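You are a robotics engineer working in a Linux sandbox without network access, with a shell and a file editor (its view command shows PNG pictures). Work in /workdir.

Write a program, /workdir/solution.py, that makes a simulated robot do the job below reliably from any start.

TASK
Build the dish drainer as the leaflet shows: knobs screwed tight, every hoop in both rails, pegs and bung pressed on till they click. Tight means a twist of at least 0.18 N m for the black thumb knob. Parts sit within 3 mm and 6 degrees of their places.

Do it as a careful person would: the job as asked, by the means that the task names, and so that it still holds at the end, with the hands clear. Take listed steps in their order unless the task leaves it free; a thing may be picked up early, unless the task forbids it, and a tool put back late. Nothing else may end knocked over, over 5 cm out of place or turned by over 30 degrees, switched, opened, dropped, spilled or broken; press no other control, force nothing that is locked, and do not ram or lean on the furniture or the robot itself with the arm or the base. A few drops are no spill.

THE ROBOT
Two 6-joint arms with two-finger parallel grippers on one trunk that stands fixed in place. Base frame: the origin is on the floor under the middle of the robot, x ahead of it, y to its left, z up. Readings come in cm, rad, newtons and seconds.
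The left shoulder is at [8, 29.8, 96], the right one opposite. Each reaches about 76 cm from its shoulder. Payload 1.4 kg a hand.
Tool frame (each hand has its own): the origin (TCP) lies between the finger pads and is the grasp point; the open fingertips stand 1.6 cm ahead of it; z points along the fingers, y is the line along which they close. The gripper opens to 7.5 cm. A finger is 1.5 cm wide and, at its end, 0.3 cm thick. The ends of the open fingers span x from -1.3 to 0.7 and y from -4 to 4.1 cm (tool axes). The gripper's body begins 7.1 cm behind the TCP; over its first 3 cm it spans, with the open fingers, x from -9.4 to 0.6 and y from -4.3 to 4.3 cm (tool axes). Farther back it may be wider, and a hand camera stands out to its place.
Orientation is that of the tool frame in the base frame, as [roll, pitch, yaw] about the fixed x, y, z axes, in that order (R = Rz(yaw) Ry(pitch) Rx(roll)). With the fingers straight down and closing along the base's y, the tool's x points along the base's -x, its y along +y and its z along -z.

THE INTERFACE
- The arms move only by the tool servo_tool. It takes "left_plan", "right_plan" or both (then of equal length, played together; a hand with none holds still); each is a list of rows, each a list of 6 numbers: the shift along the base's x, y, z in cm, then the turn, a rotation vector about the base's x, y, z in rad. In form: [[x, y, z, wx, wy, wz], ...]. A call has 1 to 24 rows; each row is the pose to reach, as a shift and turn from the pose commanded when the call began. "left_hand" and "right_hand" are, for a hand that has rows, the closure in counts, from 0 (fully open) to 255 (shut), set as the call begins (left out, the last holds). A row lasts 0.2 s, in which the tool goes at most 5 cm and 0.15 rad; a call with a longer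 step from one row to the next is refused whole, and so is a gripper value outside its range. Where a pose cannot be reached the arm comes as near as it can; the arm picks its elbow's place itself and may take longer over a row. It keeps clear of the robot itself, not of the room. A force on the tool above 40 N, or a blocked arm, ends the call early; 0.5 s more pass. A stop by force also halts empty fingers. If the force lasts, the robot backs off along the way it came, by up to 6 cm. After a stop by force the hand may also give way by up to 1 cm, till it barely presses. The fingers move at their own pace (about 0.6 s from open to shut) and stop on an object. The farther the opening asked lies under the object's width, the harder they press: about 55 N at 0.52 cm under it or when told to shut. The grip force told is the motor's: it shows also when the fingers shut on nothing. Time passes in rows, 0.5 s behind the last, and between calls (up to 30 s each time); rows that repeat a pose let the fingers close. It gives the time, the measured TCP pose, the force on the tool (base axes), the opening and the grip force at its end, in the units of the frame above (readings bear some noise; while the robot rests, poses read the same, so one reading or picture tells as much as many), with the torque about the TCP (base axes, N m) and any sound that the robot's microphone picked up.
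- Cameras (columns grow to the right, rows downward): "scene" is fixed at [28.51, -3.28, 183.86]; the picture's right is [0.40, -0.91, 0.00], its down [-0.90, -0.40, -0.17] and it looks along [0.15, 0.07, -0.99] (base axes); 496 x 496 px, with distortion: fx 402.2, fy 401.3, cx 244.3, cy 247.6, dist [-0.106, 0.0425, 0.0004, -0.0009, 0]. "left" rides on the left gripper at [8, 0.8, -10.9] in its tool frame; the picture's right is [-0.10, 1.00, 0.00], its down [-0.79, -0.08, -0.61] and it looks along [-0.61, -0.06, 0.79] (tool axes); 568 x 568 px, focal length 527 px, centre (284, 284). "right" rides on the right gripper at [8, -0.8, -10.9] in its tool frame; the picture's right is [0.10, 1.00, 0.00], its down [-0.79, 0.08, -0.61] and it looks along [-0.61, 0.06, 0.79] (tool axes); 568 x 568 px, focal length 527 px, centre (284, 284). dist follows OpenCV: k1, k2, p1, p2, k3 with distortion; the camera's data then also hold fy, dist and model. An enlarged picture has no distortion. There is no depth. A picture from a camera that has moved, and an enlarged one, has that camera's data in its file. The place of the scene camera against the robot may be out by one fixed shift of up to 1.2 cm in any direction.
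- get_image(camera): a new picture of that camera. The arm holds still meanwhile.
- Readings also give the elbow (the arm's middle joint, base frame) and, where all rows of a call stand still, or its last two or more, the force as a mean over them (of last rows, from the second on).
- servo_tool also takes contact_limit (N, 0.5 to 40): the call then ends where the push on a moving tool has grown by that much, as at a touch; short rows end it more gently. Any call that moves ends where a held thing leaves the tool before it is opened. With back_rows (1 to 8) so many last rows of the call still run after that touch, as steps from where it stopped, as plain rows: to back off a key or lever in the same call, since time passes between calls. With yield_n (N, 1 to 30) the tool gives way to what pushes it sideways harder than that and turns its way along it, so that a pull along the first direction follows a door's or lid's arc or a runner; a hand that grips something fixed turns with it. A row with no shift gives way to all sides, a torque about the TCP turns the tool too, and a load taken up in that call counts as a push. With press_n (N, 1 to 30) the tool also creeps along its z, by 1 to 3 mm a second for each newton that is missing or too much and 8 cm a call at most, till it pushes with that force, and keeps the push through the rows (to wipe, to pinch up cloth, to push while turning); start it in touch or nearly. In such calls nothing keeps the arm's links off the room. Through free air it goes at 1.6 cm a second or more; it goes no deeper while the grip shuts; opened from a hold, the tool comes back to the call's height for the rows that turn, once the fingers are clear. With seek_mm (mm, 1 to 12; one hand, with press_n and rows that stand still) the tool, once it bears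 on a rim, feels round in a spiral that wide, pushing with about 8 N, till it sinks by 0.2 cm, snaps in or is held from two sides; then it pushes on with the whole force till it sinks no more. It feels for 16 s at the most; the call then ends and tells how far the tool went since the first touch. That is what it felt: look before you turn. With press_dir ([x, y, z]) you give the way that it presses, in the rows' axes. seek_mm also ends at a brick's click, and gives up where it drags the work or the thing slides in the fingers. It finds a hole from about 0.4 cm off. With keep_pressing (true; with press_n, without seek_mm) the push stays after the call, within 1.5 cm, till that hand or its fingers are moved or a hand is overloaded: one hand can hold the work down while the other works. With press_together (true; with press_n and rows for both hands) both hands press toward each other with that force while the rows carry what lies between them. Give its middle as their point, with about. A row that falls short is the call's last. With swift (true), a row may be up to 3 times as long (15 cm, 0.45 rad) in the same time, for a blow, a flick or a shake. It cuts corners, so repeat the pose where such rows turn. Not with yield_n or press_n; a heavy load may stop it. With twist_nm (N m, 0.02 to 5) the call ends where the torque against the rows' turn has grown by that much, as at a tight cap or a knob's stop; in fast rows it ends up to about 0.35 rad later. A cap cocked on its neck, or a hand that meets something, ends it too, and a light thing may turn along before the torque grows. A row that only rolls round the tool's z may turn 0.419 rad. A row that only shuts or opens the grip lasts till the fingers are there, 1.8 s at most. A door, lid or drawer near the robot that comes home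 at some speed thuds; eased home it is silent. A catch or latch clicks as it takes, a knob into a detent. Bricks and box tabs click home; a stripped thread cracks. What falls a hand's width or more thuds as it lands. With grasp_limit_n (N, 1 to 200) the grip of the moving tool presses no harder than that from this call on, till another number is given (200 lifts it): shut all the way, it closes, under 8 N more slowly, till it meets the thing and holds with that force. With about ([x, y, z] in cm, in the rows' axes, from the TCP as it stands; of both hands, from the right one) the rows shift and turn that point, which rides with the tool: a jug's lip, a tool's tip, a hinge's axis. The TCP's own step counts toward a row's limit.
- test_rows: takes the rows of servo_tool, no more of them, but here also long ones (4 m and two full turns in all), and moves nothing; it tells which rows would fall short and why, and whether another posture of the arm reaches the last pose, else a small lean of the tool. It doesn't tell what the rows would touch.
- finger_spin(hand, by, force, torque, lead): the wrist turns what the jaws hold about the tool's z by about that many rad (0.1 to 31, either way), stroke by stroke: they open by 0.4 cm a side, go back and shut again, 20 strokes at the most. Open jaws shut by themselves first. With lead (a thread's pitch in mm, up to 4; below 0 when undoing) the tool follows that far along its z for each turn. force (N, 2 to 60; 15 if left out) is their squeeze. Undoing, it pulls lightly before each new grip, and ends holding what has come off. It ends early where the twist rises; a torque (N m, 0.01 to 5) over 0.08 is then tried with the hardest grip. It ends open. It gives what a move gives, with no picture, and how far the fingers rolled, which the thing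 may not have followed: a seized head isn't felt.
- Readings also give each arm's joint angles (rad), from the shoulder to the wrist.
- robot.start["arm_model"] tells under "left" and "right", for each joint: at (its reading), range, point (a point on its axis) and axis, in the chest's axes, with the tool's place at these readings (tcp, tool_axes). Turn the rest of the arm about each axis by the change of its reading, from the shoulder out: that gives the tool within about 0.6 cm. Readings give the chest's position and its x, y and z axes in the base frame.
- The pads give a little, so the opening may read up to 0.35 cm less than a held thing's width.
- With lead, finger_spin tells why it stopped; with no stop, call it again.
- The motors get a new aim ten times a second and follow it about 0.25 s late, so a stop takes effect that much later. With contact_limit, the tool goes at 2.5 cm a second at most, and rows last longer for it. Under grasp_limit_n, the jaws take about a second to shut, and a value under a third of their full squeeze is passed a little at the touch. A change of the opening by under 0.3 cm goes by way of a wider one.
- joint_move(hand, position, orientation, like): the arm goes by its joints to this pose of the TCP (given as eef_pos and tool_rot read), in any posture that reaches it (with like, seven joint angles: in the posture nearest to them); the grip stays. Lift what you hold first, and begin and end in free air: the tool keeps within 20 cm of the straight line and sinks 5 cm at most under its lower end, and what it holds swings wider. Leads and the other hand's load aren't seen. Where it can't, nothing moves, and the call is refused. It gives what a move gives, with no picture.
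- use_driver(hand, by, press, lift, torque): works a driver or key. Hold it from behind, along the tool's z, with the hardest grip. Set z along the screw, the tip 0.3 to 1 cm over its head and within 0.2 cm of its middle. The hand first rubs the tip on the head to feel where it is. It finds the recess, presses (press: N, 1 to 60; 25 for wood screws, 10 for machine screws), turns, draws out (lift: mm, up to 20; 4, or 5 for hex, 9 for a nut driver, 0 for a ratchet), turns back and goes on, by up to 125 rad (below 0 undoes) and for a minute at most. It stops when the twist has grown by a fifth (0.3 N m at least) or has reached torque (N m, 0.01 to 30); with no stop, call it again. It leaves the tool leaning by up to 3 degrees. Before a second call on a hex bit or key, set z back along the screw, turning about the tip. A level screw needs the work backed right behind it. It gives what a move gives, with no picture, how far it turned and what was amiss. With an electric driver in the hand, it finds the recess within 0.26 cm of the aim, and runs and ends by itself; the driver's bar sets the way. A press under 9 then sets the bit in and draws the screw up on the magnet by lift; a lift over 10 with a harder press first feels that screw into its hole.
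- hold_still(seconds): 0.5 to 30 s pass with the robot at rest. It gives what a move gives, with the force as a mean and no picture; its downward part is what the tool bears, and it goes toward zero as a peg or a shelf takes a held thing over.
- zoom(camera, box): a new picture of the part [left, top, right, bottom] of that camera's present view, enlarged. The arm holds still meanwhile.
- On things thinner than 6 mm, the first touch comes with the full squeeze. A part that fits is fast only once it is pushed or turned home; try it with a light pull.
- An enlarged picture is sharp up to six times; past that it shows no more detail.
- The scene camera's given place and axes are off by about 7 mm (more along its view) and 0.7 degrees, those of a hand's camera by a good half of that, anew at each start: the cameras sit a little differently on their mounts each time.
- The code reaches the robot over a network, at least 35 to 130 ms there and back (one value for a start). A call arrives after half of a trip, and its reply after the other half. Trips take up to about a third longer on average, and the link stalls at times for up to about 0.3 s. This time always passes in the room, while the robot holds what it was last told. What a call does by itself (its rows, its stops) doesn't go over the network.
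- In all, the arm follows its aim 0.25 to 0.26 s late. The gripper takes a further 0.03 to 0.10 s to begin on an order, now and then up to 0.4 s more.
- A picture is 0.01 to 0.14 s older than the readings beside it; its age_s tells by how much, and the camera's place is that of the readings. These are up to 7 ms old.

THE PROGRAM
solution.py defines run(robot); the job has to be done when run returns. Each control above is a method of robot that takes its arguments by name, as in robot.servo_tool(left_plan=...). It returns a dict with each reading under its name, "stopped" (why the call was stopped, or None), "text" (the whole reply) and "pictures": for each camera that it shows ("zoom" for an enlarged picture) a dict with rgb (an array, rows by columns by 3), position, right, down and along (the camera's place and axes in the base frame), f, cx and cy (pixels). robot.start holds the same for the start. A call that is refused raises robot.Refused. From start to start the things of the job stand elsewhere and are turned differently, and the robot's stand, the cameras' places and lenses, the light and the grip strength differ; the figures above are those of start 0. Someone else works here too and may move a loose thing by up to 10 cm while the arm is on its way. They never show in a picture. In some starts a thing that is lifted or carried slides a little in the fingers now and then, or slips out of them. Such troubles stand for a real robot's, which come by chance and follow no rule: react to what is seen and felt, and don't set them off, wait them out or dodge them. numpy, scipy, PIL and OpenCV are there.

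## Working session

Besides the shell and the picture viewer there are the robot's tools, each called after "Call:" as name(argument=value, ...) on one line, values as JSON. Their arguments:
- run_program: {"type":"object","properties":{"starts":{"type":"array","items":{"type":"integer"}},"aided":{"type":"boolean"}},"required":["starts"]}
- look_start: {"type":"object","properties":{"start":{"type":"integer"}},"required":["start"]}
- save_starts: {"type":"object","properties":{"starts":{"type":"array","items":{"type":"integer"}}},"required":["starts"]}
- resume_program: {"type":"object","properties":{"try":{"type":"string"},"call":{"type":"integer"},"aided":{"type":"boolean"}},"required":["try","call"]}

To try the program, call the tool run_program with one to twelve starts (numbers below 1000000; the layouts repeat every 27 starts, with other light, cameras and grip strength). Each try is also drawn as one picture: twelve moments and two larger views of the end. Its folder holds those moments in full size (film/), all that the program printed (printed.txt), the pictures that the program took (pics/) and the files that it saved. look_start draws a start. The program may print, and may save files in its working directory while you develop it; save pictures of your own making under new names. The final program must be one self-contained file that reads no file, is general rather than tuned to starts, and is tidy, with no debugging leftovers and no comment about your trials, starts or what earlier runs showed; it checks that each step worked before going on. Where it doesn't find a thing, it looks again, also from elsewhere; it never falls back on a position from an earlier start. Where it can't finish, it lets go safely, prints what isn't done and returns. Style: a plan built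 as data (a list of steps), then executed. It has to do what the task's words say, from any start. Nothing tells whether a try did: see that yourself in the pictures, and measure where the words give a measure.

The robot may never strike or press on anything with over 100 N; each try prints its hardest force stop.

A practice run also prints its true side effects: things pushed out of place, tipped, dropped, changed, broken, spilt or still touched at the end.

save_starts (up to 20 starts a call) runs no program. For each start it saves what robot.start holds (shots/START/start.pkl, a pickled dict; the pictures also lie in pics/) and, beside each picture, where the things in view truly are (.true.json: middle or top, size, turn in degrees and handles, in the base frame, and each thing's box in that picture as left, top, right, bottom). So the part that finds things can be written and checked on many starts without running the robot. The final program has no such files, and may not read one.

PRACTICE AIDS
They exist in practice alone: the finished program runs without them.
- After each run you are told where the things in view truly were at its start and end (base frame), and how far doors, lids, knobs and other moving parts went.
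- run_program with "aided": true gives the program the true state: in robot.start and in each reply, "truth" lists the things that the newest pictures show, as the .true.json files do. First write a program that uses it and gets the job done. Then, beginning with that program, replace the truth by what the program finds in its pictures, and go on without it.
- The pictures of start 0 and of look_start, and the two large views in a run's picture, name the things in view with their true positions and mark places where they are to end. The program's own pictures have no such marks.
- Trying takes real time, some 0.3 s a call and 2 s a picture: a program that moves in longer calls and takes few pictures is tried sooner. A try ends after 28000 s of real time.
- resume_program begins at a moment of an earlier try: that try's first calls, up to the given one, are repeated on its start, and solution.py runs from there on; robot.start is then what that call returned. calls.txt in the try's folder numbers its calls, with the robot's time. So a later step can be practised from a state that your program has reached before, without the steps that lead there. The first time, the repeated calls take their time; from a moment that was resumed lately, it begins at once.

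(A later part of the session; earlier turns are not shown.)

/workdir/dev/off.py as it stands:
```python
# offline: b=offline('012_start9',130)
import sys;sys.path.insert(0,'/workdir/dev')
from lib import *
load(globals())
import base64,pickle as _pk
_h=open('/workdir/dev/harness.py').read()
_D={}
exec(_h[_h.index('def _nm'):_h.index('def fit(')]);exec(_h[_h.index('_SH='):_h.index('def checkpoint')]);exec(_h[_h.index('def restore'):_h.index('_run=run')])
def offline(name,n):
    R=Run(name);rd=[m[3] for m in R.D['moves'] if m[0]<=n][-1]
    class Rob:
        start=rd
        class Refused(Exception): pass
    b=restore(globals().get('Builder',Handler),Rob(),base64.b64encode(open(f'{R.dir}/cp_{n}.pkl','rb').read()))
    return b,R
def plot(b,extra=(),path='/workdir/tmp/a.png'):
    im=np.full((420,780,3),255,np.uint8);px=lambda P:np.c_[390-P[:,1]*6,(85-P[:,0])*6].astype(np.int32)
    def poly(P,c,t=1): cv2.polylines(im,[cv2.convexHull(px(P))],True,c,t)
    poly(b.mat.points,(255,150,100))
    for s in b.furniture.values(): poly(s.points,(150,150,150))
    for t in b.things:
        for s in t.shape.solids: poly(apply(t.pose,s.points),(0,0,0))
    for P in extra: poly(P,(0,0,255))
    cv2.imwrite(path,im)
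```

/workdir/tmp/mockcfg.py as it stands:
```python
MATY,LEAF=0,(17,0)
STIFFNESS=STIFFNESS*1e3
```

```bash
cd /workdir && cat src/c_parts.py; cat dev/mock.py
```

```text
# ---------------------------------------------------------------- shapes

Edge = namedtuple("Edge", "points cue facing merges", defaults=(None, False))


class Shape:
    """Convex solids, and the outlines by which they are known in a picture."""

    def __init__(self, solids, edges=(), cue=None):
        self.solids = solids
        self.edges = [Edge(s.points, cue, merges=True) for s in solids if cue] + list(edges)
        self.radius = max(norm(s.points, axis=1).max() for s in solids)

    @cached_property
    def skin(self):
        return np.vstack([s.skin(min(0.25 + s.radius / 20, 1.5)) for s in self.solids])

    @cached_property
    def corners(self):
        return np.unique(np.vstack([s.triangles.reshape(-1, 3) for s in self.solids]), axis=0)

    def bodies(self, T, margin=0.0):
        return [(solid, T, margin) for solid in self.solids]

    def visible_edges(self, T, view, bodies):
        """The edges that a view shows: places, outward normals and cues."""
        eye = apply(inv(T), view.eye)
        places, normals, cues = [np.zeros((0, 3))], [np.zeros((0, 2))], []
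        for edge in self.edges:
            if edge.facing is not None and unit(eye - edge.points.mean(0)) @ edge.facing < 0.15:
                continue
            points, across = outline(view, apply(T, edge.points))
            if len(points):
                others = [(s, T, -0.02) for s in self.solids if s.points is not edge.points]
                keep = ~hidden(view.eye, points, others, 9.0 if edge.merges else 0.998)
                places.append(points[keep])
                normals.append(across[keep])
                cues += [edge.cue] * keep.sum()
        places, normals = np.vstack(places), np.vstack(normals)
        keep = ~hidden(view.eye, places, view.hidden_by + list(bodies))
        return places[keep], normals[keep], np.array(cues, str)[keep]


def rounded(half_x, half_y, radius, z):
    return np.vstack([circle(radius, z, x * (half_x - radius), y * (half_y - radius), 32)
                      for x in (1, -1) for y in np.linspace(-1, 1, 9)])


FLOOR, RIM, STUD_TOP, PIN_TOP, RING_TOP, DRAIN_TOP = 0.62, 1.55, 3.72, 2.0, 1.82, 1.42
HALF_WIDTH, HALF_LENGTH = 9.8, 19.8
STUDS = [(5, 17), (-5, 17), (5, -6), (-5, -6)]
PINS = [(0, -10.8), (-5.8, -10.8), (-5.8, -16.5)]
RING, DRAIN = (5.18, -14.6), (-0.6, -16.8)
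HOOP_HOLES = [-7.5, -4.5, -1.5, 1.5, 4.5, 7.5]


def base_shape():
    a, b = HALF_WIDTH, HALF_LENGTH
    posts = [lathe([(0.3, FLOOR), (0.3, STUD_TOP - 0.15), (0.18, STUD_TOP)], *at) for at in STUDS]
    posts += [lathe([(0.49, FLOOR), (0.49, PIN_TOP - 0.14), (0.35, PIN_TOP)], *at) for at in PINS]
    posts += [lathe([(3.25, FLOOR), (3.25, RING_TOP)], *RING),
              lathe([(1.4, FLOOR), (1.4, DRAIN_TOP)], *DRAIN)]
    walls = [block((s * (a - 0.4), s * a), (1 - b, b - 1), (0, RIM)) for s in (1, -1)]
    walls += [block((1 - a, a - 1), (s * (b - 0.4), s * b), (0, RIM)) for s in (1, -1)]
    edges = [Edge(np.r_[rounded(a, b, 1.6, RIM), rounded(a, b, 1.6, 0.44)], "light"),
             Edge(circle(2.97, RING_TOP, *RING), "any"), Edge(circle(0.93, DRAIN_TOP, *DRAIN), "dark")]
    return Shape(posts + walls, edges + [Edge(post.points, "dark") for post in posts])


BASE = base_shape()
WHITE_FLOOR = grid(np.array([0, 4, FLOOR]), 7, 12, 1.0)

# Sections through a finger: z, its two ends in x, its two faces outward from the pad.
FINGER = [(1.6, 0.53, -0.71, 0, 0.24), (1.3, 0.53, -0.96, 0, 0.32), (-1.09, 0.53, -2.99, 0.06, 0.75),
          (-4.88, 0.53, -6.18, 0.3, 2.26), (-5.5, 0.53, -8.89, 1.31, 2.58)]
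PALM = block((-9.4, 0.7), (-6.5, 6.5), (-10.5, -5.3))
WRIST = lathe([(4.3, -21), (4.3, -10)], x=-4.3)
WRIST_MOTORS = Shape([block((-10, 4), (-4, 4), (-4, 11))])
LINK = block((-4.5, 4.5), (-4.5, 4.5), (-5, 30))
CAMERA = Solid([(x, y, z) for y in (-3.2, 3.2)
                for x, z in ((9.8, -9.5), (6.2, -12.3), (11.5, -11.7), (8, -14.8), (0, -15), (0, -12.5))])


@lru_cache(maxsize=64)
def hand_shape(opening):
    fingers = [Solid([(x, side * (opening / 2 + y), z) for z, *s in piece for x in s[:2] for y in s[2:]])
               for side in (1, -1) for piece in (FINGER[:3], FINGER[2:])]
    return Shape(fingers + [PALM], [Edge(f.points, "dark", merges=True) for f in fingers])


class Assembly:
    """Shapes that are fixed to each other, given as (shape, pose)."""

    def __init__(self, members):
        self.members = members

    def visible_edges(self, T, view, bodies):
        found = []
        for shape, at in self.members:
            others = [body for other, there in self.members if there is not at
                      for body in other.bodies(T @ there, -0.03)]
            found.append(shape.visible_edges(T @ at, view, others + list(bodies)))
        return [np.concatenate(column) for column in zip(*found)]


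ROUND = 24
FINGERTIP = FINGER[0][0]
Grip = namedtuple("Grip", "tool point width pitch cost")


def pinches(point, width, depth, cost=0.0, yaw=0, roll=0):
    """Grips on a point of a part, all round the closing line; the tips pass it by depth."""
    return [Grip(pose(point, downward(yaw, pitch, roll)) @ pose(Z * (depth - FINGERTIP)),
                 np.array(point, float), width, pitch, cost + abs(pitch) / 30)
            for pitch in np.arange(-180, 180, 7.5)]


class Part(Shape):
    """A loose thing. It stands along z as it is mounted, and looks the same in so many turns.

    rests are the rotation vectors, in degrees, by which it can lie on a table, and
    leans those from which it settles upright when it is let go.
    """

    def __init__(self, name, colour, turns, rests, grips, solids, edges=(), cue=None, leans=()):
        super().__init__(solids, edges, cue)
        self.name, self.colour, self.turns, self.grips = name, colour, turns, grips
        self.points = np.vstack([solid.points for solid in solids])
        self.middle = (self.points.min(0) + self.points.max(0)) / 2
        self.inner = np.vstack([0.75 * s.skin(s.radius / 3) + 0.25 * s.middle for s in solids])
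        arms = self.inner - self.middle
        self.leverage = np.array([norm(np.cross(arms, axis), axis=1).mean() for axis in (X, Y, Z)])
        self.rests = [self.standing(rot(np.multiply(rest, DEG))) for rest in rests]
        self.leans = [rot(lean * DEG) for lean in leans]

    def standing(self, rotation):
        """The pose with this rotation that lies on z = 0, its middle over the origin."""
        return pose([*-(rotation @ self.middle)[:2], -(self.points @ rotation[2]).min()], rotation)

    def alike(self, T):
        return [T @ turn(Z * 2 * np.pi * k / self.turns) for k in range(self.turns)]

    def stances(self, rest, step):
        """A way of lying, turned in steps that move its ends by about step."""
        turns = self.turns if abs(rest[2, 2]) > 0.99 else 1
        extent = norm(apply(rest, self.points)[:, :2], axis=1).max()
        count = 1 if turns == ROUND else int(2 * np.pi * extent / step / turns) + 1
        return [turn(Z * 2 * np.pi * k / count / turns) @ rest for k in range(count)]


def wire(a, b, radius):
    along = pose(a, rot(swing(Z, b - a)))
    return Solid(*(apply(along, np.r_[circle(radius, 0, count=n), circle(radius, norm(b - a), count=n)])
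                   for n in (24, 8)))


def hoop_solids():
    side = np.array([(5, 0, 0)] + [(2.8 + 2.2 * np.cos(a), 0, 7.8 + 2.2 * np.sin(a))
                                   for a in np.linspace(0, np.pi / 2, 5)])
    line = np.r_[side, side[::-1] * [-1, 1, 1]]
    return [wire(a, b, 0.26) for a, b in zip(line, line[1:])]


def fin(turned):
    return Solid(apply(turn(Z * turned), [(x, y, z) for half, z in ((2.1, 0), (2.49, 0.4), (2.49, 7.2))
                                          for x in (half, -half) for y in (0.14, -0.14)]))


RAIL = Part("rail", "wood", 2, [0 * X, 90 * X],
            [grip for x in (0, -3, 3) for z, cost in ((1.1, 0), (1.6, 2))
             for grip in pinches((x, 0, z), 2.4, 0.65, cost + abs(x) / 2)]
            + [grip for x in (0, -3, 3) for grip in pinches((x, -0.7, 1), 2.0, 0.45, 2, roll=90)],
            [Solid(list(itertools.product(np.linspace(-12.8, 12.8, 9), (-1.2, 1.2), (0, 2))))],
            [Edge(circle(0.3, 2, x), "dark", Z) for x in (-11.5, *HOOP_HOLES, 11.5)], "wood",
            [-36 * X, -40 * X, -44 * X])
KNOB = Part("knob", "black", ROUND, [0 * Y, 87 * Y, 180 * Y],
            pinches((0, 0, 1.15), 2.7, 0.7) + pinches((0, 0, 0.95), 2.7, 0.35, 2),
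            [lathe([(0.98, 0.4), (1.36, 0.65), (1.36, 1.63), (1.21, 1.8)]), lathe([(0.98, 0), (0.98, 0.5)])],
            [Edge(circle(0.35, 0), "dark", -Z)], "dark", [8 * Y, 16 * Y, 24 * Y])
BUNG = Part("bung", "red", ROUND, [0 * Y, 62 * Y, 90 * Y, 180 * Y],
            pinches((0, 0, 1.4), 2.6, 0.35) + pinches((0, 0, 1.15), 2.6, 0.35, 2),
            [lathe([(1.3, 0.86), (1.3, 1.8), (1.14, 2.0)]), lathe([(0.77, 0), (0.93, 0.16), (0.93, 0.96)])],
            cue="red", leans=[8 * Y, 16 * Y, 24 * Y])
HOOP = Part("hoop", None, 2, [90 * X],
            [grip for roll in (22, -22, 34, -34, 46, -46)
             for grip in pinches((0, 0, 10), 0.5, 1.0, (abs(roll) - 22) / 12, roll=roll)],
            hoop_solids(), cue="any")
CUP = Part("cup", None, ROUND, [0 * Y, 90 * Y], pinches((0, 0, 6.6), 5.8, 1.4),
           [lathe([(2.9, 0), (2.9, 8)])], [Edge(circle(2.9, 8), "grey", Z), Edge(circle(2.68, 8), "dark", Z)], "any")
DIVIDER = Part("divider", "teal", 4, [0 * Y, 63.64 * (X + Y)], pinches((0, 0, 8.9), 1.4, 0.6),
               [fin(0), fin(np.pi / 2), lathe([(0.69, 7), (0.69, 9.65), (0.54, 9.8)])], cue="teal")
PEG = Part("peg", "teal", ROUND, [0 * Y, 95 * Y], pinches((0, 0, 7.5), 1.4, 1.4) + pinches((0, 0, 6), 1.46, 0.4, 2),
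           [lathe([(0.79, 1.5), (0.68, 8.9), (0.46, 9.4)]), lathe([(1.5, 0), (1.5, 0.45), (0.79, 1.7)])],
           cue="teal")
STAND = Part("hoop stand", "wood", 2, [0 * X], [],
             [block((x - 1.05, x + 1.05), (-13.8, 13.8), (0.3, 2.6)) for x in (-5, 5)]
             + [block((-6.2, 6.2), (-13.8, 13.8), (0, 0.4))], cue="wood")
STAND_SLOTS = [pose((0, y, 0.4)) for y in (-11.5, -6.9, -2.3, 2.3, 6.9, 11.5)]
SHEET = np.array([(x, y, z) for x, z in ((0, 0.2), (15, 26.3)) for y in np.linspace(-21, 21, 9)])
LEAFLET = Shape([Solid(np.r_[SHEET, SHEET * [1, 1, 0]])], [Edge(SHEET, "light")])
MAT = Shape([block((-18.1, 18.1), (-41.1, 41.1), (-40, 0))], [Edge(rounded(18.1, 41.1, 2.5, 0), "blue")])


# python dev/mock.py layout[:seed] ...   offline check of the planning logic with oracle vision
import os;os.environ["OPENBLAS_NUM_THREADS"]="1"
import sys,glob,pickle,json,time
MOCK=True
for f in sorted(glob.glob('/workdir/src/*.py')): exec(compile(open(f).read(),f,'exec'))
cv2.setNumThreads(1)
W=None
def fit(shape,guess,views,spread,bodies=(),frame=None):
    key=BASE if isinstance(shape,Assembly) else shape
    sp=np.array(spread,float);best=None
    for t in W.things+W.fixed:
        if t.shape is key:
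            mid=getattr(key,'middle',np.zeros(3))
            if norm(apply(t.pose,mid)-apply(guess,mid))>3*sp[:3].max()+.25: continue
            if getattr(key,'turns',0)==ROUND: T=pose(t.pose[:3,3],rot(swing(guess[:3,2],t.pose[:3,2]))@guess[:3,:3])
            else: T=min(key.alike(t.pose) if isinstance(key,Part) else [t.pose],key=lambda T:norm(change(T,guess)[3:]))
            if norm(change(T,guess)[3:])<(3*sp[3:].max()+2)*DEG and angle(T[:3,2],guess[:3,2])<(3*sp[3:5].max()+3+(0 if abs(T[2,2])>.9 else 3*sp[5]))*DEG: best=T
    if best is None: return Fit(guess,np.eye(6),.1,50)
    n=len(shape.visible_edges(best,views[0],bodies)[0])
    return Fit(best,np.eye(6),.85 if n>=12 else 0,n)
def search(shape,view,stances,places,slack,keep=4):
    key=BASE if isinstance(shape,Assembly) else shape
    return [t.pose for t in W.things+W.fixed if t.shape is key and norm((places-apply(t.pose,getattr(key,'middle',np.zeros(3))))[:,:2],axis=1).min()<1.5 and abs(angle(t.pose[:3,2],Z)-angle(stances[0][:3,2],Z))<.5][:keep]
View.has_colour=lambda s,n,p:s.shows(p,0)
View.whitening=lambda s,p:np.ones(3)
Bench.calibrate=lambda s,a:None
class World:
    class Refused(Exception): pass
    def __init__(s,layout,seed):
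        rng=s.rng=np.random.default_rng(seed*100+layout)
        s.start=pickle.load(open(f'/workdir/shots/{layout}/start.pkl','rb'));s.t=0;s.hits={}
        T=json.load(open(f'/workdir/shots/{layout}/pics/000_scene.true.json'))['things']
        b=s.b=Handler(s);c=T[0]['centre']
        b.base=Thing(BASE,pose((*c[:2],74.7),rot(Z*(T[0]['yaw']+90)*DEG)));b.things=s.things=[b.base];b.table=74.
        mat=pose((c[0]-6,c[1]+MATY,74.7));b.mat=Solid(apply(mat,MAT.solids[0].points))
        s.fixed=[Thing(MAT,mat),Thing(LEAFLET,pose((c[0]+LEAF[0],c[1]+LEAF[1],74)))]
        b.furniture['leaflet']=Solid(apply(s.fixed[1].pose,LEAFLET.solids[0].points))
        st=Thing(STAND,pose((c[0]-5.7,c[1]+31,74.7),rot(Z*90*DEG)));s.things+=[st]+[Thing(HOOP,st.pose@k) for k in STAND_SLOTS]
        N={'beech rail':RAIL,'cutlery cup':CUP,'cutlery divider':DIVIDER,'black thumb knob':KNOB,'glass peg':PEG}
        for t in T[1:]:
            p=N.get(t['name'])
            if not p: continue
            tilt=t['tilt'];yaw=t['yaw'] if p is RAIL else rng.uniform(0,360)
            if 5<tilt<40 and p is not RAIL:
                d=(np.array(t['centre'])-mat[:3,3])[:2];k=np.argmax(abs(d)-[18.1,41.1]);yaw=[0,90][k]+180*(d[k]<0)
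            R=rot(Z*yaw*DEG)@(p.rests[1][:3,:3] if p is DIVIDER and tilt>60 else rot((X if p is RAIL else Y)*tilt*DEG))
            P=pose((*t['centre'][:2],0))@p.standing(R);s.things.append(Thing(p,raised(P,-b.floor_gap(p,P))))
        for p in(PEG,PEG,BUNG):
            while 1:
                at=np.array([c[0]+rng.uniform(-26,17),c[1]+rng.uniform(-52,-15),0]);k=0 if rng.random()<.7 else rng.integers(1,len(p.rests))
                P=pose(b.on_ground(at[None])[0],rot(Z*rng.uniform(0,7)))@p.rests[k]
                if b.gap(p,P)>2.2 and abs(b.floor_gap(p,P))<.01 and P[2,3]-p.rests[k][2,3]<75: s.things.append(Thing(p,P));break
        s.A={a.side:a for a in b.arms};s.open={k:7.5 for k in s.A};s.held={k:None for k in s.A}
    def pic(s,camera):
        p=dict(s.start['pictures'][camera])
        if camera!='scene':
            C=s.A[camera].order@s.A[camera].given_mount;p.update(position=C[:3,3],right=C[:3,0],down=C[:3,1],along=C[:3,2])
        return p
    def get_image(s,camera): s.t+=1;return dict(text='',stopped=None,pictures={camera:s.pic(camera)})
    def zoom(s,camera,box):
        p=s.pic(camera);k=len(p['rgb'])/(box[2]-box[0]);p.update(f=p['f']*k,cx=(p['cx']-box[0])*k,cy=(p['cy']-box[1])*k);s.t+=1
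        return dict(text='',stopped=None,pictures={'zoom':p})
    def seat(s,t):
        for S in SEATS:
            if S.part is t.shape:
                r=inv(s.b.base.pose@S.pose)@t.pose
                if norm(r[:2,3])<.4 and r[2,3]<S.entry+.5: return S,r[2,3]
        return None,0
    def joint_move(s,**k): return s.servo_tool()
    def servo_tool(s,**k):
        r=dict(text='',stopped=None,heard='');tq=0
        for side,a in s.A.items():
            rows=k.get(side+'_plan')
            if not rows: continue
            assert 1<=len(rows)<=24
            s.t+=.2*len(rows)+.7;h=k.get(side+'_hand')
            if h is not None:
                want=7.5*(1-h/255);H=s.held[side]
                if H and want>s.open[side]:
                    t=H[0];s.held[side]=None;S,z=s.seat(t)
                    if S:
                        t.mounted=True
                        if t.shape is KNOB: t.h=getattr(t,'h',.58)
                        t.pose=raised(t.pose,max(getattr(t,'h',0),0)-z)
                    elif t.shape is not BASE:
                        up=t.pose[2,:3];p=t.shape
                        best=min((A for rest in p.rests for A in p.alike(rest)),key=lambda A:angle(A[2,:3],up))
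                        P=turn(swing(t.pose[:3,:3]@best[2,:3],Z),t.middle)@t.pose;g=s.b.floor_gap(p,P);t.pose=raised(P,-g)
                        if abs(g)>.7: say('MOCK drop',p.name,g)
                if not s.held[side]:
                    for t in s.things if want<s.open[side] else []:
                        if norm(t.pose[:3,3]-a.order[:3,3])>t.shape.radius+2: continue
                        L=np.array([(0,y,z) for y in np.arange(-s.open[side]/2,s.open[side]/2,.02) for z in np.arange(-.5,1.6,.1)]);Q=apply(inv(t.pose)@a.order,L)
                        ins=np.min([q.distance(Q) for q in t.shape.solids],0)<0
                        if ins.any() and np.ptp(L[ins,1])>want: want=np.ptp(L[ins,1])-.03;s.held[side]=(t,inv(a.order)@t.pose)
                    s.open[side]=want
            o=a.order;prev=np.zeros(6);lim=3 if k.get('swift') else 1
            for row in rows:
                row=np.array(row);T=changed(o,row);d=change(a.order,T)
                assert norm(d[:3])<=5*lim and norm(d[3:])<=.15*lim+1e-6
                q=a.chain.angles(T)
                if norm(change(a.chain.tool(q),T))>.1 or a.chain.room(q)<0: r['text']='falls short';break
                a.order=T;H=s.held[side]
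                if H:
                    t=H[0]
                    if t.shape is BASE: s.b.shift_base(T@H[1]);s.b.level_base()
                    elif t.mounted and t.shape is KNOB:
                        t.h+=d[5]/2/np.pi*.1;tq=.09+max(-t.h,0)*20*np.pi*.6
                        if tq>.09+k.get('twist_nm',9): r['stopped']='twist';break
                    else: t.pose=T@H[1]
                if norm(d)>1e-3:
                    hand=whole_hand(round(s.open[side],1));ig=[H[0]] if H else []
                    g=min(s.b.gap(hand,T,ig,.3),s.b.floor_gap(hand,T)+.25,s.b.gap(WRIST_MOTORS,a.chain.frames(q)[3],ig,.3))
                    if g<0 and not(H and H[0].shape is BASE): say('MOCK HIT',side,round(g,2),T[:3,3]);s.hits[_D['calls']]=g
            if 'press_n' in k and s.held[side]:
                t=s.held[side][0];S,z=s.seat(t)
                if S:
                    a.order=raised(a.order,-z);t.pose=raised(t.pose,-z)
                    if S.fasten=='click': r['heard']='snap'
        for side,a in s.A.items():
            r.update({side+'_'+n:v for n,v in dict(eef_pos=a.order[:3,3],tool_rot=Rotation.from_matrix(a.order[:3,:3]).as_euler('xyz'),gripper_width=s.open[side],grasp_force=50*bool(s.held[side] or s.open[side]<.1),torque=[0,0,tq],contact_force=[0,0,0],**{'joint angles':[0]*7}).items()})
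        return dict(r,time_s=s.t,**{k+'_joint angles':[0]*7 for k in s.A})
def _survey(b,near=None):
    b.furniture.pop('unseen',None);b.call_on(None)
    for t in W.things[1:]:
        if not any(u.shape is t.shape and norm(u.middle-t.middle)<1.5 for u in b.things[1:]): b.things.append(Thing(t.shape,t.pose))
MATY,LEAF=0,(21,0)
exec(open('/workdir/tmp/mockcfg.py').read())
if not os.environ.get('SURVEY'): Bench.survey=_survey;PLAN[2]=PLAN[2]._replace(action=_survey)
if not os.environ.get('SCREW'):
    def _screw(b,arm,seat):
        say('ROW',len(b.stroke(arm,seat)));W.rows.append(len(b.stroke(arm,seat)));W.held[arm.side][0].h=0
    Builder.screw=_screw
def one(a):
    global W
    lay,seed=(list(map(int,a.split(':')))+[0])[:2]
    d=f'/workdir/tmp/mock/{lay}_{seed}';os.makedirs(d,exist_ok=True);os.chdir(d)
    exec(open('/workdir/dev/harness.py').read(),globals());W=World(lay,seed);W.rows=[];t=time.time()
    say('THINGS',*[_fmt(t) for t in W.things if t.shape in(PEG,BUNG)])
    import io,contextlib,traceback;o=io.StringIO()
    with contextlib.redirect_stdout(o):
        try: _run(W)
        except Exception: traceback.print_exc(file=o,limit=-3)
    _o=open('/workdir/dev/off.py').read();exec(_o[_o.index('def plot'):],globals());plot(W.b,path=d+'/end.png')
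    log=open('log.txt').read();L=o.getvalue().strip().split('\n');L=[l[:110].split(',')[0] for i,l in enumerate(L) if l not in L[:i]]
    print(a,f"sim {W.t:.0f} cpu {time.time()-t:.0f} puts {log.count('PUT_DOWN')} hits {list(W.hits)[:5]} base {W.b.base.pose[:2,3]} rows {W.rows}",' | '.join(L),flush=True)
if __name__=='__main__':
    from multiprocessing import Pool
    Pool(2,maxtasksperchild=1).map(one,sys.argv[1:],1)
```

```bash
cd /workdir && cat src/b_vision.py; cat dev/harness.py; cat dev/ed.py; cat dev/ml.sh dev/lg.sh
```

```text
# ---------------------------------------------------------------- pictures

Fit = namedtuple("Fit", "pose information support count")


def camera_of(picture):
    axes = np.array([picture[name] for name in ("right", "down", "along")]).T
    return pose(picture["position"], Rotation.from_matrix(axes).as_matrix())


class View:
    """A picture with the pose of its camera and the robot's own bodies in it."""

    def __init__(self, picture, camera, hidden_by=(), balance=1.0):
        self.raw, self.balance = picture["rgb"], balance
        self.f = picture["f"]
        self.centre = np.array([picture["cx"], picture["cy"]]) - 0.5
        self.size = np.array(self.raw.shape[1::-1])
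        self.camera = camera
        self.hidden_by = list(hidden_by)
        self.cues = {}

    @cached_property
    def rgb(self):
        return cv2.GaussianBlur((self.raw * self.balance).astype(np.float32), (0, 0), 0.7)

    @property
    def eye(self):
        return self.camera[:3, 3]

    def depth(self, points):
        return (points - self.eye) @ self.camera[:3, 2]

    def project(self, points):
        local = (points - self.eye) @ self.camera[:3, :3]
        return local[..., :2] / np.maximum(local[..., 2:], 0.1) * self.f + self.centre

    def ray(self, pixels):
        flat = (np.asarray(pixels) - self.centre) / self.f
        return flat @ self.camera[:3, :2].T + self.camera[:3, 2]

    def at_height(self, pixels, z):
        ray = self.ray(pixels)
        return self.eye + ray * (z - self.eye[2]) / np.minimum(ray[..., 2:], -1e-3)

    def shows(self, points, border=3):
        pixels = self.project(points)
        return ((pixels > border) & (pixels < self.size - 1 - border)).all(-1)

    def cue(self, name):
        """A picture in which the named material is brighter than its surroundings."""
        if name not in self.cues:
            r, g, b = cv2.split(np.log(self.rgb + 12))
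            self.cues[name] = {
                "any": lambda: cv2.merge([r, g, b]),
                "light": lambda: (2 * r + g + b) / 4,
                "dark": lambda: -np.maximum(r, b),
                "wood": lambda: 0.8 * r - 0.6 * b,
                "teal": lambda: g - 0.4 * r - 0.6 * b,
                "red": lambda: (r - g) / 2,
                "blue": lambda: (b - r) / 2,
                "grey": lambda: -abs(r - b) / 2,
            }[name]()
        return self.cues[name]

    def colours(self, points):
        u, v = np.clip(self.project(points).round().astype(int), 0, self.size - 1).T
        return self.rgb[v, u]

    def whitening(self, points):
        """The gains that take the colour cast out of points that are known to be white."""
        seen = self.shows(points) & ~hidden(self.eye, points, self.hidden_by)
        white = np.median(self.colours(points[seen]), axis=0) if seen.any() else np.ones(3)
        return white.mean() / white

    def has_colour(self, name, points):
        """Whether the picture has the colour of the named material at each point."""
        r, g, b = np.log(self.colours(points) + 12).T
        usual = np.log(np.median(self.rgb[:self.size[1] * 2 // 3:8, ::8].max(2)) + 12)
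        return self.shows(points, 0) & {
            "wood": (r - b > 0.35) & (r - g < 0.55),
            "teal": (g - r > 0.35) & (b - g < 0.14),
            "red": r - g > 0.65,
            "black": (np.maximum(r, b) < usual - 0.3) & (abs(r - b) < 0.4),
            None: True,
        }[name]

    def edge_maps(self, cue, reach):
        """For twelve directions, at half size: whether the cue falls that way within reach."""
        if (cue, reach) not in self.cues:
            image = cv2.GaussianBlur(self.cue(cue), (0, 0), 0.5 + reach / 12)
            du, dv = (cv2.Sobel(image, -1, *order).reshape(*image.shape[:2], -1) / -4
                      for order in ((1, 0), (0, 1)))
            maps = np.zeros((12, *(self.size[::-1] + 1) // 2), np.uint8)
            for k, (c, s, _) in enumerate(circle(1, 0, count=12).tolist()):
                fall, aside = du * c + dv * s, abs(du * s - dv * c).max(2)
                fall = np.maximum((abs(fall) if cue == "any" else fall).max(2) - 1.5 * aside, 0)
                weight = (255 * fall ** 2 / (fall ** 2 + 0.07 ** 2)).astype(np.uint8)
                weight = cv2.dilate(weight, np.ones((2 * reach + 1,) * 2, np.uint8))
                maps[k, 1:-1, 1:-1] = cv2.blur(weight, (reach | 1,) * 2)[::2, ::2][1:-1, 1:-1]
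            self.cues[cue, reach] = maps
        return self.cues[cue, reach]

    def unbounded(self):
        """The same camera with no border to its picture and nothing in its way."""
        wide = copy.copy(self)
        wide.centre, wide.size, wide.hidden_by = self.centre + 3000, self.size + 6000, []
        return wide

    def box_round(self, points, least=0):
        """The square part of the picture that shows the points."""
        pixels = self.project(np.asarray(points))
        side = min(max(np.ptp(pixels, axis=0).max(), least, self.size[0] / 6), self.size.min())
        corner = np.clip((pixels.min(0) + pixels.max(0) - side) / 2, 0, self.size - side).astype(int)
        return [*corner.tolist(), *(corner + int(side)).tolist()]

    def sample(self, image, pixels):
        pixels = pixels.astype(np.float32)
        return cv2.remap(image, pixels[..., 0], pixels[..., 1], cv2.INTER_LINEAR,
                         borderMode=cv2.BORDER_REPLICATE)

    def edges_near(self, cue, pixels, normals, span, keep=4):
        """Offsets along each normal, and weights, of the edges where the cue falls."""
        line = pixels[:, None] + normals[:, None] * np.arange(-span - 2, span + 3)[:, None]
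        side = normals[:, None, ::-1] * [1.2, -1.2]
        colour, value = (sum(self.sample(image, line + side * k) for k in (-1, 0, 1)) / 3
                         for image in (self.rgb, self.cue(cue)))
        slope = norm(colour[:, :-2] - colour[:, 2:], axis=2)
        left, mid, right = slope[:, :-2], slope[:, 1:-1], slope[:, 2:]
        offset = 0.5 * (left - right) / np.minimum(left - 2 * mid + right, -1e-6)
        offset = np.clip(offset, -1, 1) + np.arange(-span, span + 1)
        fall = value[:, 1:-3] - value[:, 3:-1]
        fall = norm(fall, axis=2) / 1.5 if cue == "any" else np.maximum(fall, 0)
        fall = fall * ((mid >= left) & (mid > right))
        weight = fall ** 2 / (fall ** 2 + 0.06 ** 2)
        weight *= fall / (maximum_filter1d(fall, 9, axis=1) + 1e-6)
        best = np.argsort(-weight, axis=1)[:, :keep]
        return np.take_along_axis(offset, best, 1), np.take_along_axis(weight, best, 1)


def hidden(eye, points, bodies, reach=1.0):
    """Which points are covered by bodies, given as (solid, pose, margin)."""
    covered = np.zeros(len(points), bool)
    sight = unit(points - eye)
    for solid, T, margin in bodies:
        to_middle = apply(T, solid.middle) - eye
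        off_line = to_middle @ to_middle - (sight @ to_middle) ** 2
        near = (off_line < (solid.radius + margin + 0.1) ** 2) & ~covered
        if near.any():
            back = inv(T)
            covered[near] = solid.crossed(apply(back, eye), apply(back, points[near]),
                                          margin, reach)
    return covered


def outline(view, points):
    """Samples of the outline of a convex set of points: places and outward normals."""
    points = points[view.depth(points) > 1.5]
    nothing = np.zeros((0, 3)), np.zeros((0, 2))
    if len(points) < 3:
        return nothing
    pixels = view.project(points)
    if (pixels.max(0) < 0).any() or (pixels.min(0) > view.size).any():
        return nothing
    first = cv2.convexHull(pixels.astype(np.float32), returnPoints=False).ravel()
    second = np.roll(first, -1)
    sides = pixels[second] - pixels[first]
    ends = np.r_[0, np.cumsum(norm(sides, axis=1))]
    count = int(2.5 * np.sqrt(ends[-1]) + ends[-1] / 30) + 1
    at = (np.arange(count) + 0.5) * ends[-1] / count
    k = np.searchsorted(ends, at) - 1
    share = (at - ends[k]) / (ends[k + 1] - ends[k])
    a, b = points[first[k]], points[second[k]]
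    share = share * view.depth(a) / (share * view.depth(a) + (1 - share) * view.depth(b))
    places = a + (b - a) * share[:, None]
    keep = view.shows(places)
    return places[keep], unit(sides[k][keep, ::-1] * [1, -1])


def edge_evidence(shape, T, frame, spread, views, bodies):
    """For each edge sample: pixels per unit of motion in frame, and the edges near it."""
    gains, offsets, weights = [np.zeros((0, 6))], [np.zeros((0, 4))], [np.zeros((0, 4))]
    for view in views:
        places, normals, cues = shape.visible_edges(T, view, bodies)
        pixels = view.project(places)
        slope = -(normals * (pixels - view.centre)).sum(1)
        push = np.c_[normals * view.f, slope] / view.depth(places)[:, None]
        push = push @ view.camera[:3, :3].T @ frame[:3, :3]
        gain = np.c_[push, np.cross(apply(inv(frame), places), push)]
        for cue in np.unique(cues):
            mine = cues == cue
            span = int(min(6 + 3 * np.median(norm(gain[mine] * spread, axis=1)), 110))
            offset, weight = view.edges_near(cue, pixels[mine], normals[mine], span)
            gains.append(gain[mine])
            offsets.append(offset)
            weights.append(weight)
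    return np.vstack(gains), np.vstack(offsets), np.vstack(weights)


def settle_on_edges(gains, offsets, weights, starts, widths, mean):
    """Pulls each start (in units of the prior) onto the edges; returns the best one."""
    x = starts
    outer = (gains[:, :, None] * gains[:, None]).reshape(-1, 36)
    for width in widths:
        miss = offsets - (x @ gains.T)[..., None]
        match = weights * np.exp(-0.5 * (miss / width) ** 2)
        share = match / (match.sum(2, keepdims=True) + 0.2) / (2.5 * width) ** 2
        information = (share.sum(2) @ outer).reshape(-1, 6, 6)
        pull = (share * offsets).sum(2) @ gains + mean
        x = np.linalg.solve(information + np.eye(6), pull[..., None])[..., 0]
    best = np.argmax(match.max(2).sum(1) - ((x - mean) ** 2).sum(1))
    return x[best], information[best], match[best].max(1).mean()


def fit(shape, guess, views, spread, bodies=(), frame=None):
    """Moves a shape from a guess onto the edges in the views.

    spread says how far the guess may be off, along and about the axes of frame
    (by default the world's axes at the shape's origin). The support of the result
    is the share of the expected edges that the pictures confirm.
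    """
    frame = pose(guess[:3, 3]) if frame is None else frame
    spread = np.array(spread, float) * [1, 1, 1, DEG, DEG, DEG]
    total, T = np.zeros(6), guess
    for scale in (1.0, 0.15, 0.0, 0.0):
        gains, offsets, weights = edge_evidence(shape, T, frame, spread * scale, views, bodies)
        if len(gains) < 12:
            return Fit(guess, np.zeros((6, 6)), 0.0, len(gains))
        gains = gains * spread
        starts = np.zeros((1, 6))
        if scale:
            starts = np.r_[starts, np.random.default_rng(0).normal(0, 1.2 * scale, (47, 6))]
        widest = max(2.0, 0.5 * scale * np.median(norm(gains, axis=1)))
        widths = np.r_[np.geomspace(widest, 1.0, 9), 1.0]
        x, information, support = settle_on_edges(gains, offsets, weights, starts, widths, -total)
        total += x
        step = x * spread
        T = frame @ pose(step[:3], rot(step[3:])) @ inv(frame) @ T
        frame = frame @ pose(step[:3])
    return Fit(T, information / np.outer(spread, spread), support, len(gains))


def search(shape, view, stances, places, slack, keep=4):
    """The poses, of all stances at all places, whose edges the view confirms best.

    A stance is a pose that is shifted by a place; edges may be off by slack.
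    """
    middle = places[norm(places - places.mean(0), axis=1).argmin()]
    reach = int(np.clip(round(slack * view.f / view.depth(middle)), 1, 24))
    bare = view.unbounded()
    shifts = ((places - middle) @ view.camera[:3, :3]).astype(np.float32)
    found = []
    for stance in stances:
        points, normals, cues = shape.visible_edges(pose(middle) @ stance, bare, [])
        if len(points) < 12:
            continue
        points = ((points - view.eye) @ view.camera[:3, :3]).astype(np.float32)
        ways = np.round(np.arctan2(normals[:, 1], normals[:, 0]) * 6 / np.pi).astype(int) % 12
        tried = np.arange(len(places))
        for count, survivors in ((24, 80), (200, 12)):
            chosen = np.zeros(len(points), bool)
            chosen[np.linspace(0, len(points) - 1, count).astype(int)] = True
            scores = np.zeros(len(tried))
            for cue in np.unique(cues[chosen]):
                mine = chosen & (cues == cue)
                local = points[mine] + shifts[tried, None]
                pixels = local[..., :2] / np.maximum(local[..., 2:], 1) * view.f + view.centre
                u, v = np.moveaxis((np.clip(pixels + 1, 0, view.size - 1) / 2).astype(int), -1, 0)
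                scores += view.edge_maps(cue, reach)[ways[mine], v, u].sum(1) / (255 * chosen.sum())
            best = np.argsort(-scores)[:survivors]
            tried, scores = tried[best], scores[best]
        found += [(score, k, stance) for score, k in zip(scores, tried)]
    poses = []
    for _, k, stance in sorted(found, key=lambda entry: -entry[0])[:300]:
        T = pose(places[k]) @ stance
        steps = (change(T, other) for other in poses)
        if len(poses) < keep and all(norm(s[:3]) > 4 * slack or norm(s[3:]) > 0.7 for s in steps):
            poses.append(T)
    return poses



# ================= DEV HARNESS
import pickle as _pk, sys as _sys, time as _time, traceback as _tb
np.set_printoptions(suppress=True,precision=2,linewidth=200)
_D=dict(views=[],fits=[],calls=0,pics=0,log=open('log.txt','w'),moves=[],t=0)
def say(*a): print(f"[{_D['calls']} p{_D['pics']-1} {_D['t']:.0f}s]",*a,file=_D['log'],flush=True)
def _six(v): return np.asarray(v)*[1,1,1,57.3,57.3,57.3]
_call=Link.call
class _Over(Exception): pass
_T0=_time.time()
def _c(self,name,**k):
    if _time.time()-_T0>globals().get('LIMIT',3600): raise _Over()
    try: r=_call(self,name,**k)
    except Trouble as e: say('REFUSED',e);raise
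    if name=='joint_move' and (r['time_s']-_D['t']>1.6 or norm(np.subtract(k['position'],r[k['hand']+'_eef_pos']))>.25): say('JM',r['time_s']-_D['t'],np.subtract(r[k['hand']+'_eef_pos'],k['position']))
    _D['calls']+=1;_D['t']=r.get('time_s',_D['t'])
    for p in r.get('pictures',{}).values(): p['n']=_D['pics'];p['cam']=k.get('camera');_D['pics']+=1
    if r.get('truth') and r.get('pictures'): _D.setdefault('truth',[]).append((_D['calls'],_D['pics']-1,r['truth']))
    L=[l for l in r['text'].split('\n') if l and not l.startswith(('left_','right_','chest','time_s')) and 'allow a turn' not in l]
    if r['stopped'] or L and name not in('get_image','zoom'): say('REPLY',name,bool(r['stopped']),L)
    if 'left_eef_pos' in r: _D['moves'].append((_D['calls'],name,{a:b for a,b in k.items() if 'plan' not in a},{a:b for a,b in r.items() if a not in('pictures','text','truth')}))
    return r
Link.call=_c
_vinit=View.__init__
def _v(self,picture,camera,hidden_by=(),balance=1.):
    _vinit(self,picture,camera,hidden_by,balance);self.id=len(_D['views'])
    if 'n' not in picture: return
    _D['views'].append(dict({a:b for a,b in picture.items() if a!='rgb'},camera=camera,balance=balance,hidden=[(s.points if len(s.points)<60 else s.points[::3],T,m) for s,T,m in hidden_by]))
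View.__init__=_v
_fit=fit
def _nm(shape): return getattr(shape,'name',None) or next((k for k,v in globals().items() if v is shape),type(shape).__name__)
def fit(shape,guess,views,spread,bodies=(),frame=None):
    f=_fit(shape,guess,views,spread,bodies,frame)
    _D['fits'].append(dict(shape=_nm(shape),guess=guess,views=[v.id for v in views],spread=spread,frame=frame,pose=f.pose,support=f.support,count=f.count,call=_D['calls'],by=_sys._getframe(1).f_code.co_name,info=f.information))
    say(f"  fit#{len(_D['fits'])-1} {_D['fits'][-1]['by']} {_nm(shape)} s={f.support:.2f} n={f.count} at {f.pose[:3,3]} d={_six(change(guess,f.pose))}")
    return f
def _dump(): _pk.dump({k:_D[k] for k in _D if k!='log'},open('log.pkl','wb'))
def _fmt(a):
    if isinstance(a,Thing): return f"{_nm(a.shape)}@{a.pose[:3,3]} T{angle(a.pose[:3,2],Z)/DEG:.0f}"
    if isinstance(a,Arm): return a.side
    if isinstance(a,View): return f"v{a.id}"
    if isinstance(a,np.ndarray): return str(a[:3,3]) if a.shape==(4,4) else str(a) if a.size<7 else ''
    if isinstance(a,Move): return f"move({a.arm.side} c={a.cost:.1f} g={a.grip.cost:.2f} z0={(a.start@a.grip.tool)[:3,2]} to {a.end[:3,3]} x1={(a.end@a.grip.tool)[:3,0]})"
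    if isinstance(a,(str,int,float)): return f"{a:.2f}" if isinstance(a,float) else str(a)
    return getattr(a,'name','')
def _wrap(cls,n):
    f=getattr(cls,n)
    def g(self,*a,**k):
        say(n.upper(),*map(_fmt,a))
        try: r=f(self,*a,**k)
        except Trouble as e:
            if not hasattr(e,'said'): e.said=1;say('TROUBLE in',n,e)
            raise
        if isinstance(r,(float,bool,np.bool_)): say('  ->',_fmt(r) or r)
        return r
    setattr(cls,n,g)
for _n in 'survey examine grasp put_down let_go set_aside pull_base check_base lose recover inspect tighten stow regrip snap'.split(): _wrap(Builder,_n)
def _around(n):
    f=getattr(Builder,n)
    def g(self,arm,seat,*a):
        if n=='enter': say('   ready',self.standoff(arm,seat).ravel())
        r=f(self,arm,seat,*a)
        say('  ',n,r if n=='enter' else '',self.standoff(arm,seat).ravel(),'hold',_six(change(inv(arm.grip.tool),arm.hold)),'F',arm.read('contact_force'),arm.read('torque')[2],self.link.heard);return r
    setattr(Builder,n,g)
for _n in('sight','enter'): _around(_n)
_att=Builder.attempt
def _a(self,step):
    say('=====',step.name);r=_att(self,step)
    if self.all_of(STAND) and not globals().get('MOCK'): checkpoint(self,step.name);_dump()
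    return r
Builder.attempt=_a
_play=Arm.play
def _p(self,*a,**k):
    r=_play(self,*a,**k)
    if _sys._getframe(1).f_code.co_name in('tighten','screw'): say('   turn',k,r,'M',self.read('torque'),'F',self.read('contact_force'),'lag',_six(change(self.order,self.reading))[5].round(1),'j6',self.read('joint angles')[6])
    return r
Arm.play=_p
_SH={_nm(s):s for s in [BASE,*STOCK]}
def checkpoint(b,name=''):
    s={k:v for k,v in b.__dict__.items() if k not in('at_work','link','arms','things','base','furniture','mat','whole_scene')}
    w=b.whole_scene;th=lambda t:dict(t.__dict__,shape=_nm(t.shape))
    st={k:v for k,v in b.link.robot.start.items() if k!='pictures'};st['pictures']={c:dict(p,rgb=p['rgb'].shape) for c,p in b.link.robot.start['pictures'].items()}
    _pk.dump(dict(s=s,start=st,arms=[{k:v for k,v in a.__dict__.items() if k in('adrift','order','given_mount','errors','balance','friction')} for a in b.arms],things=[th(t) for t in b.things],furn={k:v.points for k,v in b.furniture.items()},mat=b.mat.points,whole=(w.f,w.centre,w.raw.shape,w.camera),calls=_D['calls']),open(f"cp_{_D['calls']}.pkl",'wb'));say('CHECKPOINT',_D['calls'],name)
def restore(cls,robot,data):
    import base64;c=_pk.loads(base64.b64decode(data));now=robot.start;st=c['start']
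    for p in st['pictures'].values(): p['rgb']=np.zeros(p['rgb'],np.uint8)
    class R:
        start=st
        def __getattr__(s,n): return getattr(robot,n)
    b=cls(R());b.link.readings=now;b.__dict__.update(c['s']);b.things=[];_D['calls']=c['calls']
    if 'left_eef_pos' not in now: b.link.call('hold_still',seconds=.5)
    for a,d in zip(b.arms,c['arms']): a.__dict__.update(d)
    for d in c['things']: t=Thing(None,None);t.__dict__.update(d,shape=_SH[d['shape']]);b.things.append(t)
    b.base=b.things[0];b.furniture={k:Solid(v) for k,v in c['furn'].items()};b.mat=Solid(c['mat']);f,ce,sh,cam=c['whole']
    b.whole_scene=View(dict(rgb=np.zeros(sh,np.uint8),f=f,cx=ce[0]+.5,cy=ce[1]+.5),cam)
    return b
_run=run
def run(robot):
    global _T0;t=_T0=_time.time()
    try: _run(robot)
    except Exception: _tb.print_exc(file=_sys.stdout)
    finally: print('calls',_D['calls'],'pics',_D['pics'],'sim',_D['t'],'real',round(_time.time()-t),'cpu',round(_time.process_time()));_dump()
def ed(f,*pairs):
    import glob
    p=glob.glob(f'/workdir/src/{f}_*.py')[0] if len(f)==1 else '/workdir/'+f;s=open(p).read()
    for a,b in zip(pairs[::2],pairs[1::2]):
        if isinstance(a,tuple):
            i=s.index(a[0]);j=s.index(a[1],i+1) if a[1] else len(s);s=s[:i]+b+s[j:]
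        else:
            assert s.count(a)==1,(s.count(a),a);s=s.replace(a,b)
    open(p,'w').write(s)
#!/bin/bash
grep -v "fit#\|LET_GO\|sight\|ready\|enter\| -> \|INSPECT\|CHECK_BASE\|PUT_DOWN" /workdir/tmp/mock/$1/log.txt | sed -n "/$2/,\$p" | head -$3 | tr -s ' '| sed 's/\[\([0-9]*\) p[0-9]* [0-9]*s\]/\1/' | cut -c1-170; echo
#!/bin/bash
# lg.sh run [from-call] : log without candidate fits
grep -v -E "fit#[0-9]+ (match|calibrate|<listcomp>|find_|refind)" /workdir/runs/$1/log.txt | awk -v a=${2:-0} -v b=${3:-99999} '{n=substr($1,2)+0; if(n>=a&&n<=b)print}' | tr -s ' ' | cut -c1-${4:-200}
```

```bash
cd /workdir && cut -c1-170 tmp/mock/11_0/log.txt | grep -v -E "TRACK|CHECK_HOLD|SIGHT|servo" | tail -70
```

```text
[230 p58 488s]   fit#339 match knob s=0.85 n=65 at [ 38.99 -33.    76.5 ] d=[-0.  0. -0.  0.  0.  0.]
[230 p58 488s]   fit#340 match knob s=0.85 n=65 at [ 38.99 -33.    76.5 ] d=[-0. -0.  0.  0.  0.  0.]
[230 p58 488s]   fit#341 match knob s=0.85 n=66 at [ 38.99 -33.    76.5 ] d=[-0.  0.  0.  0.  0.  0.]
[230 p58 488s]   fit#342 match knob s=0.85 n=65 at [ 38.99 -33.    76.5 ] d=[-0. -0. -0.  0.  0.  0.]
[230 p58 488s]   fit#343 match knob s=0.85 n=65 at [ 38.99 -33.    76.5 ] d=[0. 0. 0. 0. 0. 0.]
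[230 p58 488s]   fit#344 match knob s=0.85 n=66 at [ 38.99 -33.    76.5 ] d=[-0.  0.  0.  0.  0.  0.]
[230 p58 488s]   fit#345 match knob s=0.85 n=65 at [ 38.99 -33.    76.5 ] d=[-0.  0. -0.  0.  0.  0.]
[230 p58 488s]   fit#346 match knob s=0.85 n=65 at [ 38.99 -33.    76.5 ] d=[ 0. -0.  0.  0.  0.  0.]
[230 p58 488s]   fit#347 match knob s=0.85 n=66 at [ 38.99 -33.    76.5 ] d=[-0.  0.  0.  0.  0.  0.]
[230 p58 488s]   fit#348 match knob s=0.85 n=65 at [ 38.99 -33.    76.5 ] d=[-0. -0. -0.  0.  0.  0.]
[230 p58 488s]   fit#349 match knob s=0.85 n=65 at [ 38.99 -33.    76.5 ] d=[ 0. -0.  0.  0.  0.  0.]
[230 p58 488s]   fit#350 match knob s=0.85 n=66 at [ 38.99 -33.    76.5 ] d=[-0.  0.  0.  0.  0.  0.]
[230 p58 488s]   fit#351 match knob s=0.85 n=65 at [ 38.99 -33.    76.5 ] d=[-0. -0. -0.  0.  0.  0.]
[230 p58 488s]   fit#352 match knob s=0.85 n=65 at [ 38.99 -33.    76.5 ] d=[0. 0. 0. 0. 0. 0.]
[230 p58 488s]   fit#353 match knob s=0.85 n=66 at [ 38.99 -33.    76.5 ] d=[-0. -0.  0.  0.  0.  0.]
[230 p58 488s]   fit#354 match knob s=0.85 n=65 at [ 38.99 -33.    76.5 ] d=[-0.  0. -0.  0.  0.  0.]
[230 p58 488s]   fit#355 match knob s=0.85 n=65 at [ 38.99 -33.    76.5 ] d=[0. 0. 0. 0. 0. 0.]
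[230 p58 488s]   fit#356 match knob s=0.85 n=66 at [ 38.99 -33.    76.5 ] d=[-0. -0.  0.  0.  0.  0.]
[230 p58 488s]   fit#357 match knob s=0.85 n=65 at [ 38.99 -33.    76.5 ] d=[-0.  0. -0.  0.  0.  0.]
[230 p58 488s]   fit#358 match knob s=0.85 n=65 at [ 38.99 -33.    76.5 ] d=[0. 0. 0. 0. 0. 0.]
[230 p58 488s]   fit#359 match knob s=0.85 n=66 at [ 38.99 -33.    76.5 ] d=[-0. -0.  0.  0.  0.  0.]
[230 p58 488s]   fit#360 match knob s=0.85 n=65 at [ 38.99 -33.    76.5 ] d=[-0.  0. -0.  0.  0.  0.]
[230 p58 488s]   fit#361 match knob s=0.85 n=65 at [ 38.99 -33.    76.5 ] d=[-0. -0.  0.  0.  0.  0.]
[230 p58 488s]   fit#362 match knob s=0.85 n=66 at [ 38.99 -33.    76.5 ] d=[-0.  0.  0.  0.  0.  0.]
[230 p58 488s]   fit#363 match knob s=0.85 n=65 at [ 38.99 -33.    76.5 ] d=[-0. -0. -0.  0.  0.  0.]
[230 p58 488s]   fit#364 match knob s=0.85 n=65 at [ 38.99 -33.    76.5 ] d=[0. 0. 0. 0. 0. 0.]
[230 p58 488s]   fit#365 match knob s=0.85 n=66 at [ 38.99 -33.    76.5 ] d=[-0.  0.  0.  0.  0.  0.]
[230 p58 488s]   fit#366 match knob s=0.85 n=65 at [ 38.99 -33.    76.5 ] d=[-0.  0. -0.  0.  0.  0.]
[230 p58 488s] SET_ASIDE knob@[ 38.99 -33.    76.5 ] T180 
[230 p58 488s] GRASP knob@[ 38.99 -33.    76.5 ] T180 move(right c=9.4 g=6.25 z0=[ 0.4   0.69 -0.61] to [ 34.72 -30.87  76.02] x1=[-0.2   0.73  0.65])
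[234 p59 498s]   fit#367 match knob s=0.85 n=85 at [ 38.99 -33.    76.5 ] d=[0. 0. 0. 0. 0. 0.]
[236 p60 503s]   fit#368 match knob s=0.85 n=61 at [ 38.99 -33.    76.5 ] d=[0. 0. 0. 0. 0. 0.]
[239 p60 508s] PUT_DOWN right [ 34.72 -30.87  76.02]
[239 p60 508s] TROUBLE in put_down the right arm has no clear way
[239 p60 508s] RECOVER
[239 p60 508s] STOW right
[239 p60 508s] PUT_DOWN right [ 39.54 -33.78  76.02]
[239 p60 508s] TROUBLE in put_down the right arm has no clear way
[239 p60 508s] RECOVER
[239 p60 508s] STOW right
[239 p60 508s] PUT_DOWN right [ 39.54 -33.78  76.02]
[239 p60 508s] TROUBLE in put_down the right arm has no clear way
[239 p60 508s] RECOVER
[239 p60 508s] STOW right
[239 p60 508s] PUT_DOWN right [ 39.54 -33.78  76.02]
[239 p60 508s] TROUBLE in put_down the right arm has no clear way
[239 p60 508s] RECOVER
[239 p60 508s] STOW right
[239 p60 508s] PUT_DOWN right [ 39.54 -33.78  76.02]
[239 p60 508s] TROUBLE in put_down the right arm has no clear way
[239 p60 508s] ===== take the hands away
[239 p60 508s] STOW right
[239 p60 508s] PUT_DOWN right [ 39.54 -33.78  76.02]
[239 p60 508s] TROUBLE in put_down the right arm has no clear way
[239 p60 508s] RECOVER
[239 p60 508s] STOW right
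[239 p60 508s] PUT_DOWN right [ 39.54 -33.78  76.02]
[239 p60 508s] TROUBLE in put_down the right arm has no clear way
[239 p60 508s] RECOVER
[239 p60 508s] STOW right
[239 p60 508s] PUT_DOWN right [ 39.54 -33.78  76.02]
[239 p60 508s] TROUBLE in put_down the right arm has no clear way
[239 p60 508s] RECOVER
[239 p60 508s] STOW right
[239 p60 508s] PUT_DOWN right [ 39.54 -33.78  76.02]
[239 p60 508s] TROUBLE in put_down the right arm has no clear way
[239 p60 508s] RECOVER
[239 p60 508s] STOW right
[239 p60 508s] PUT_DOWN right [ 39.54 -33.78  76.02]
[239 p60 508s] TROUBLE in put_down the right arm has no clear way
```

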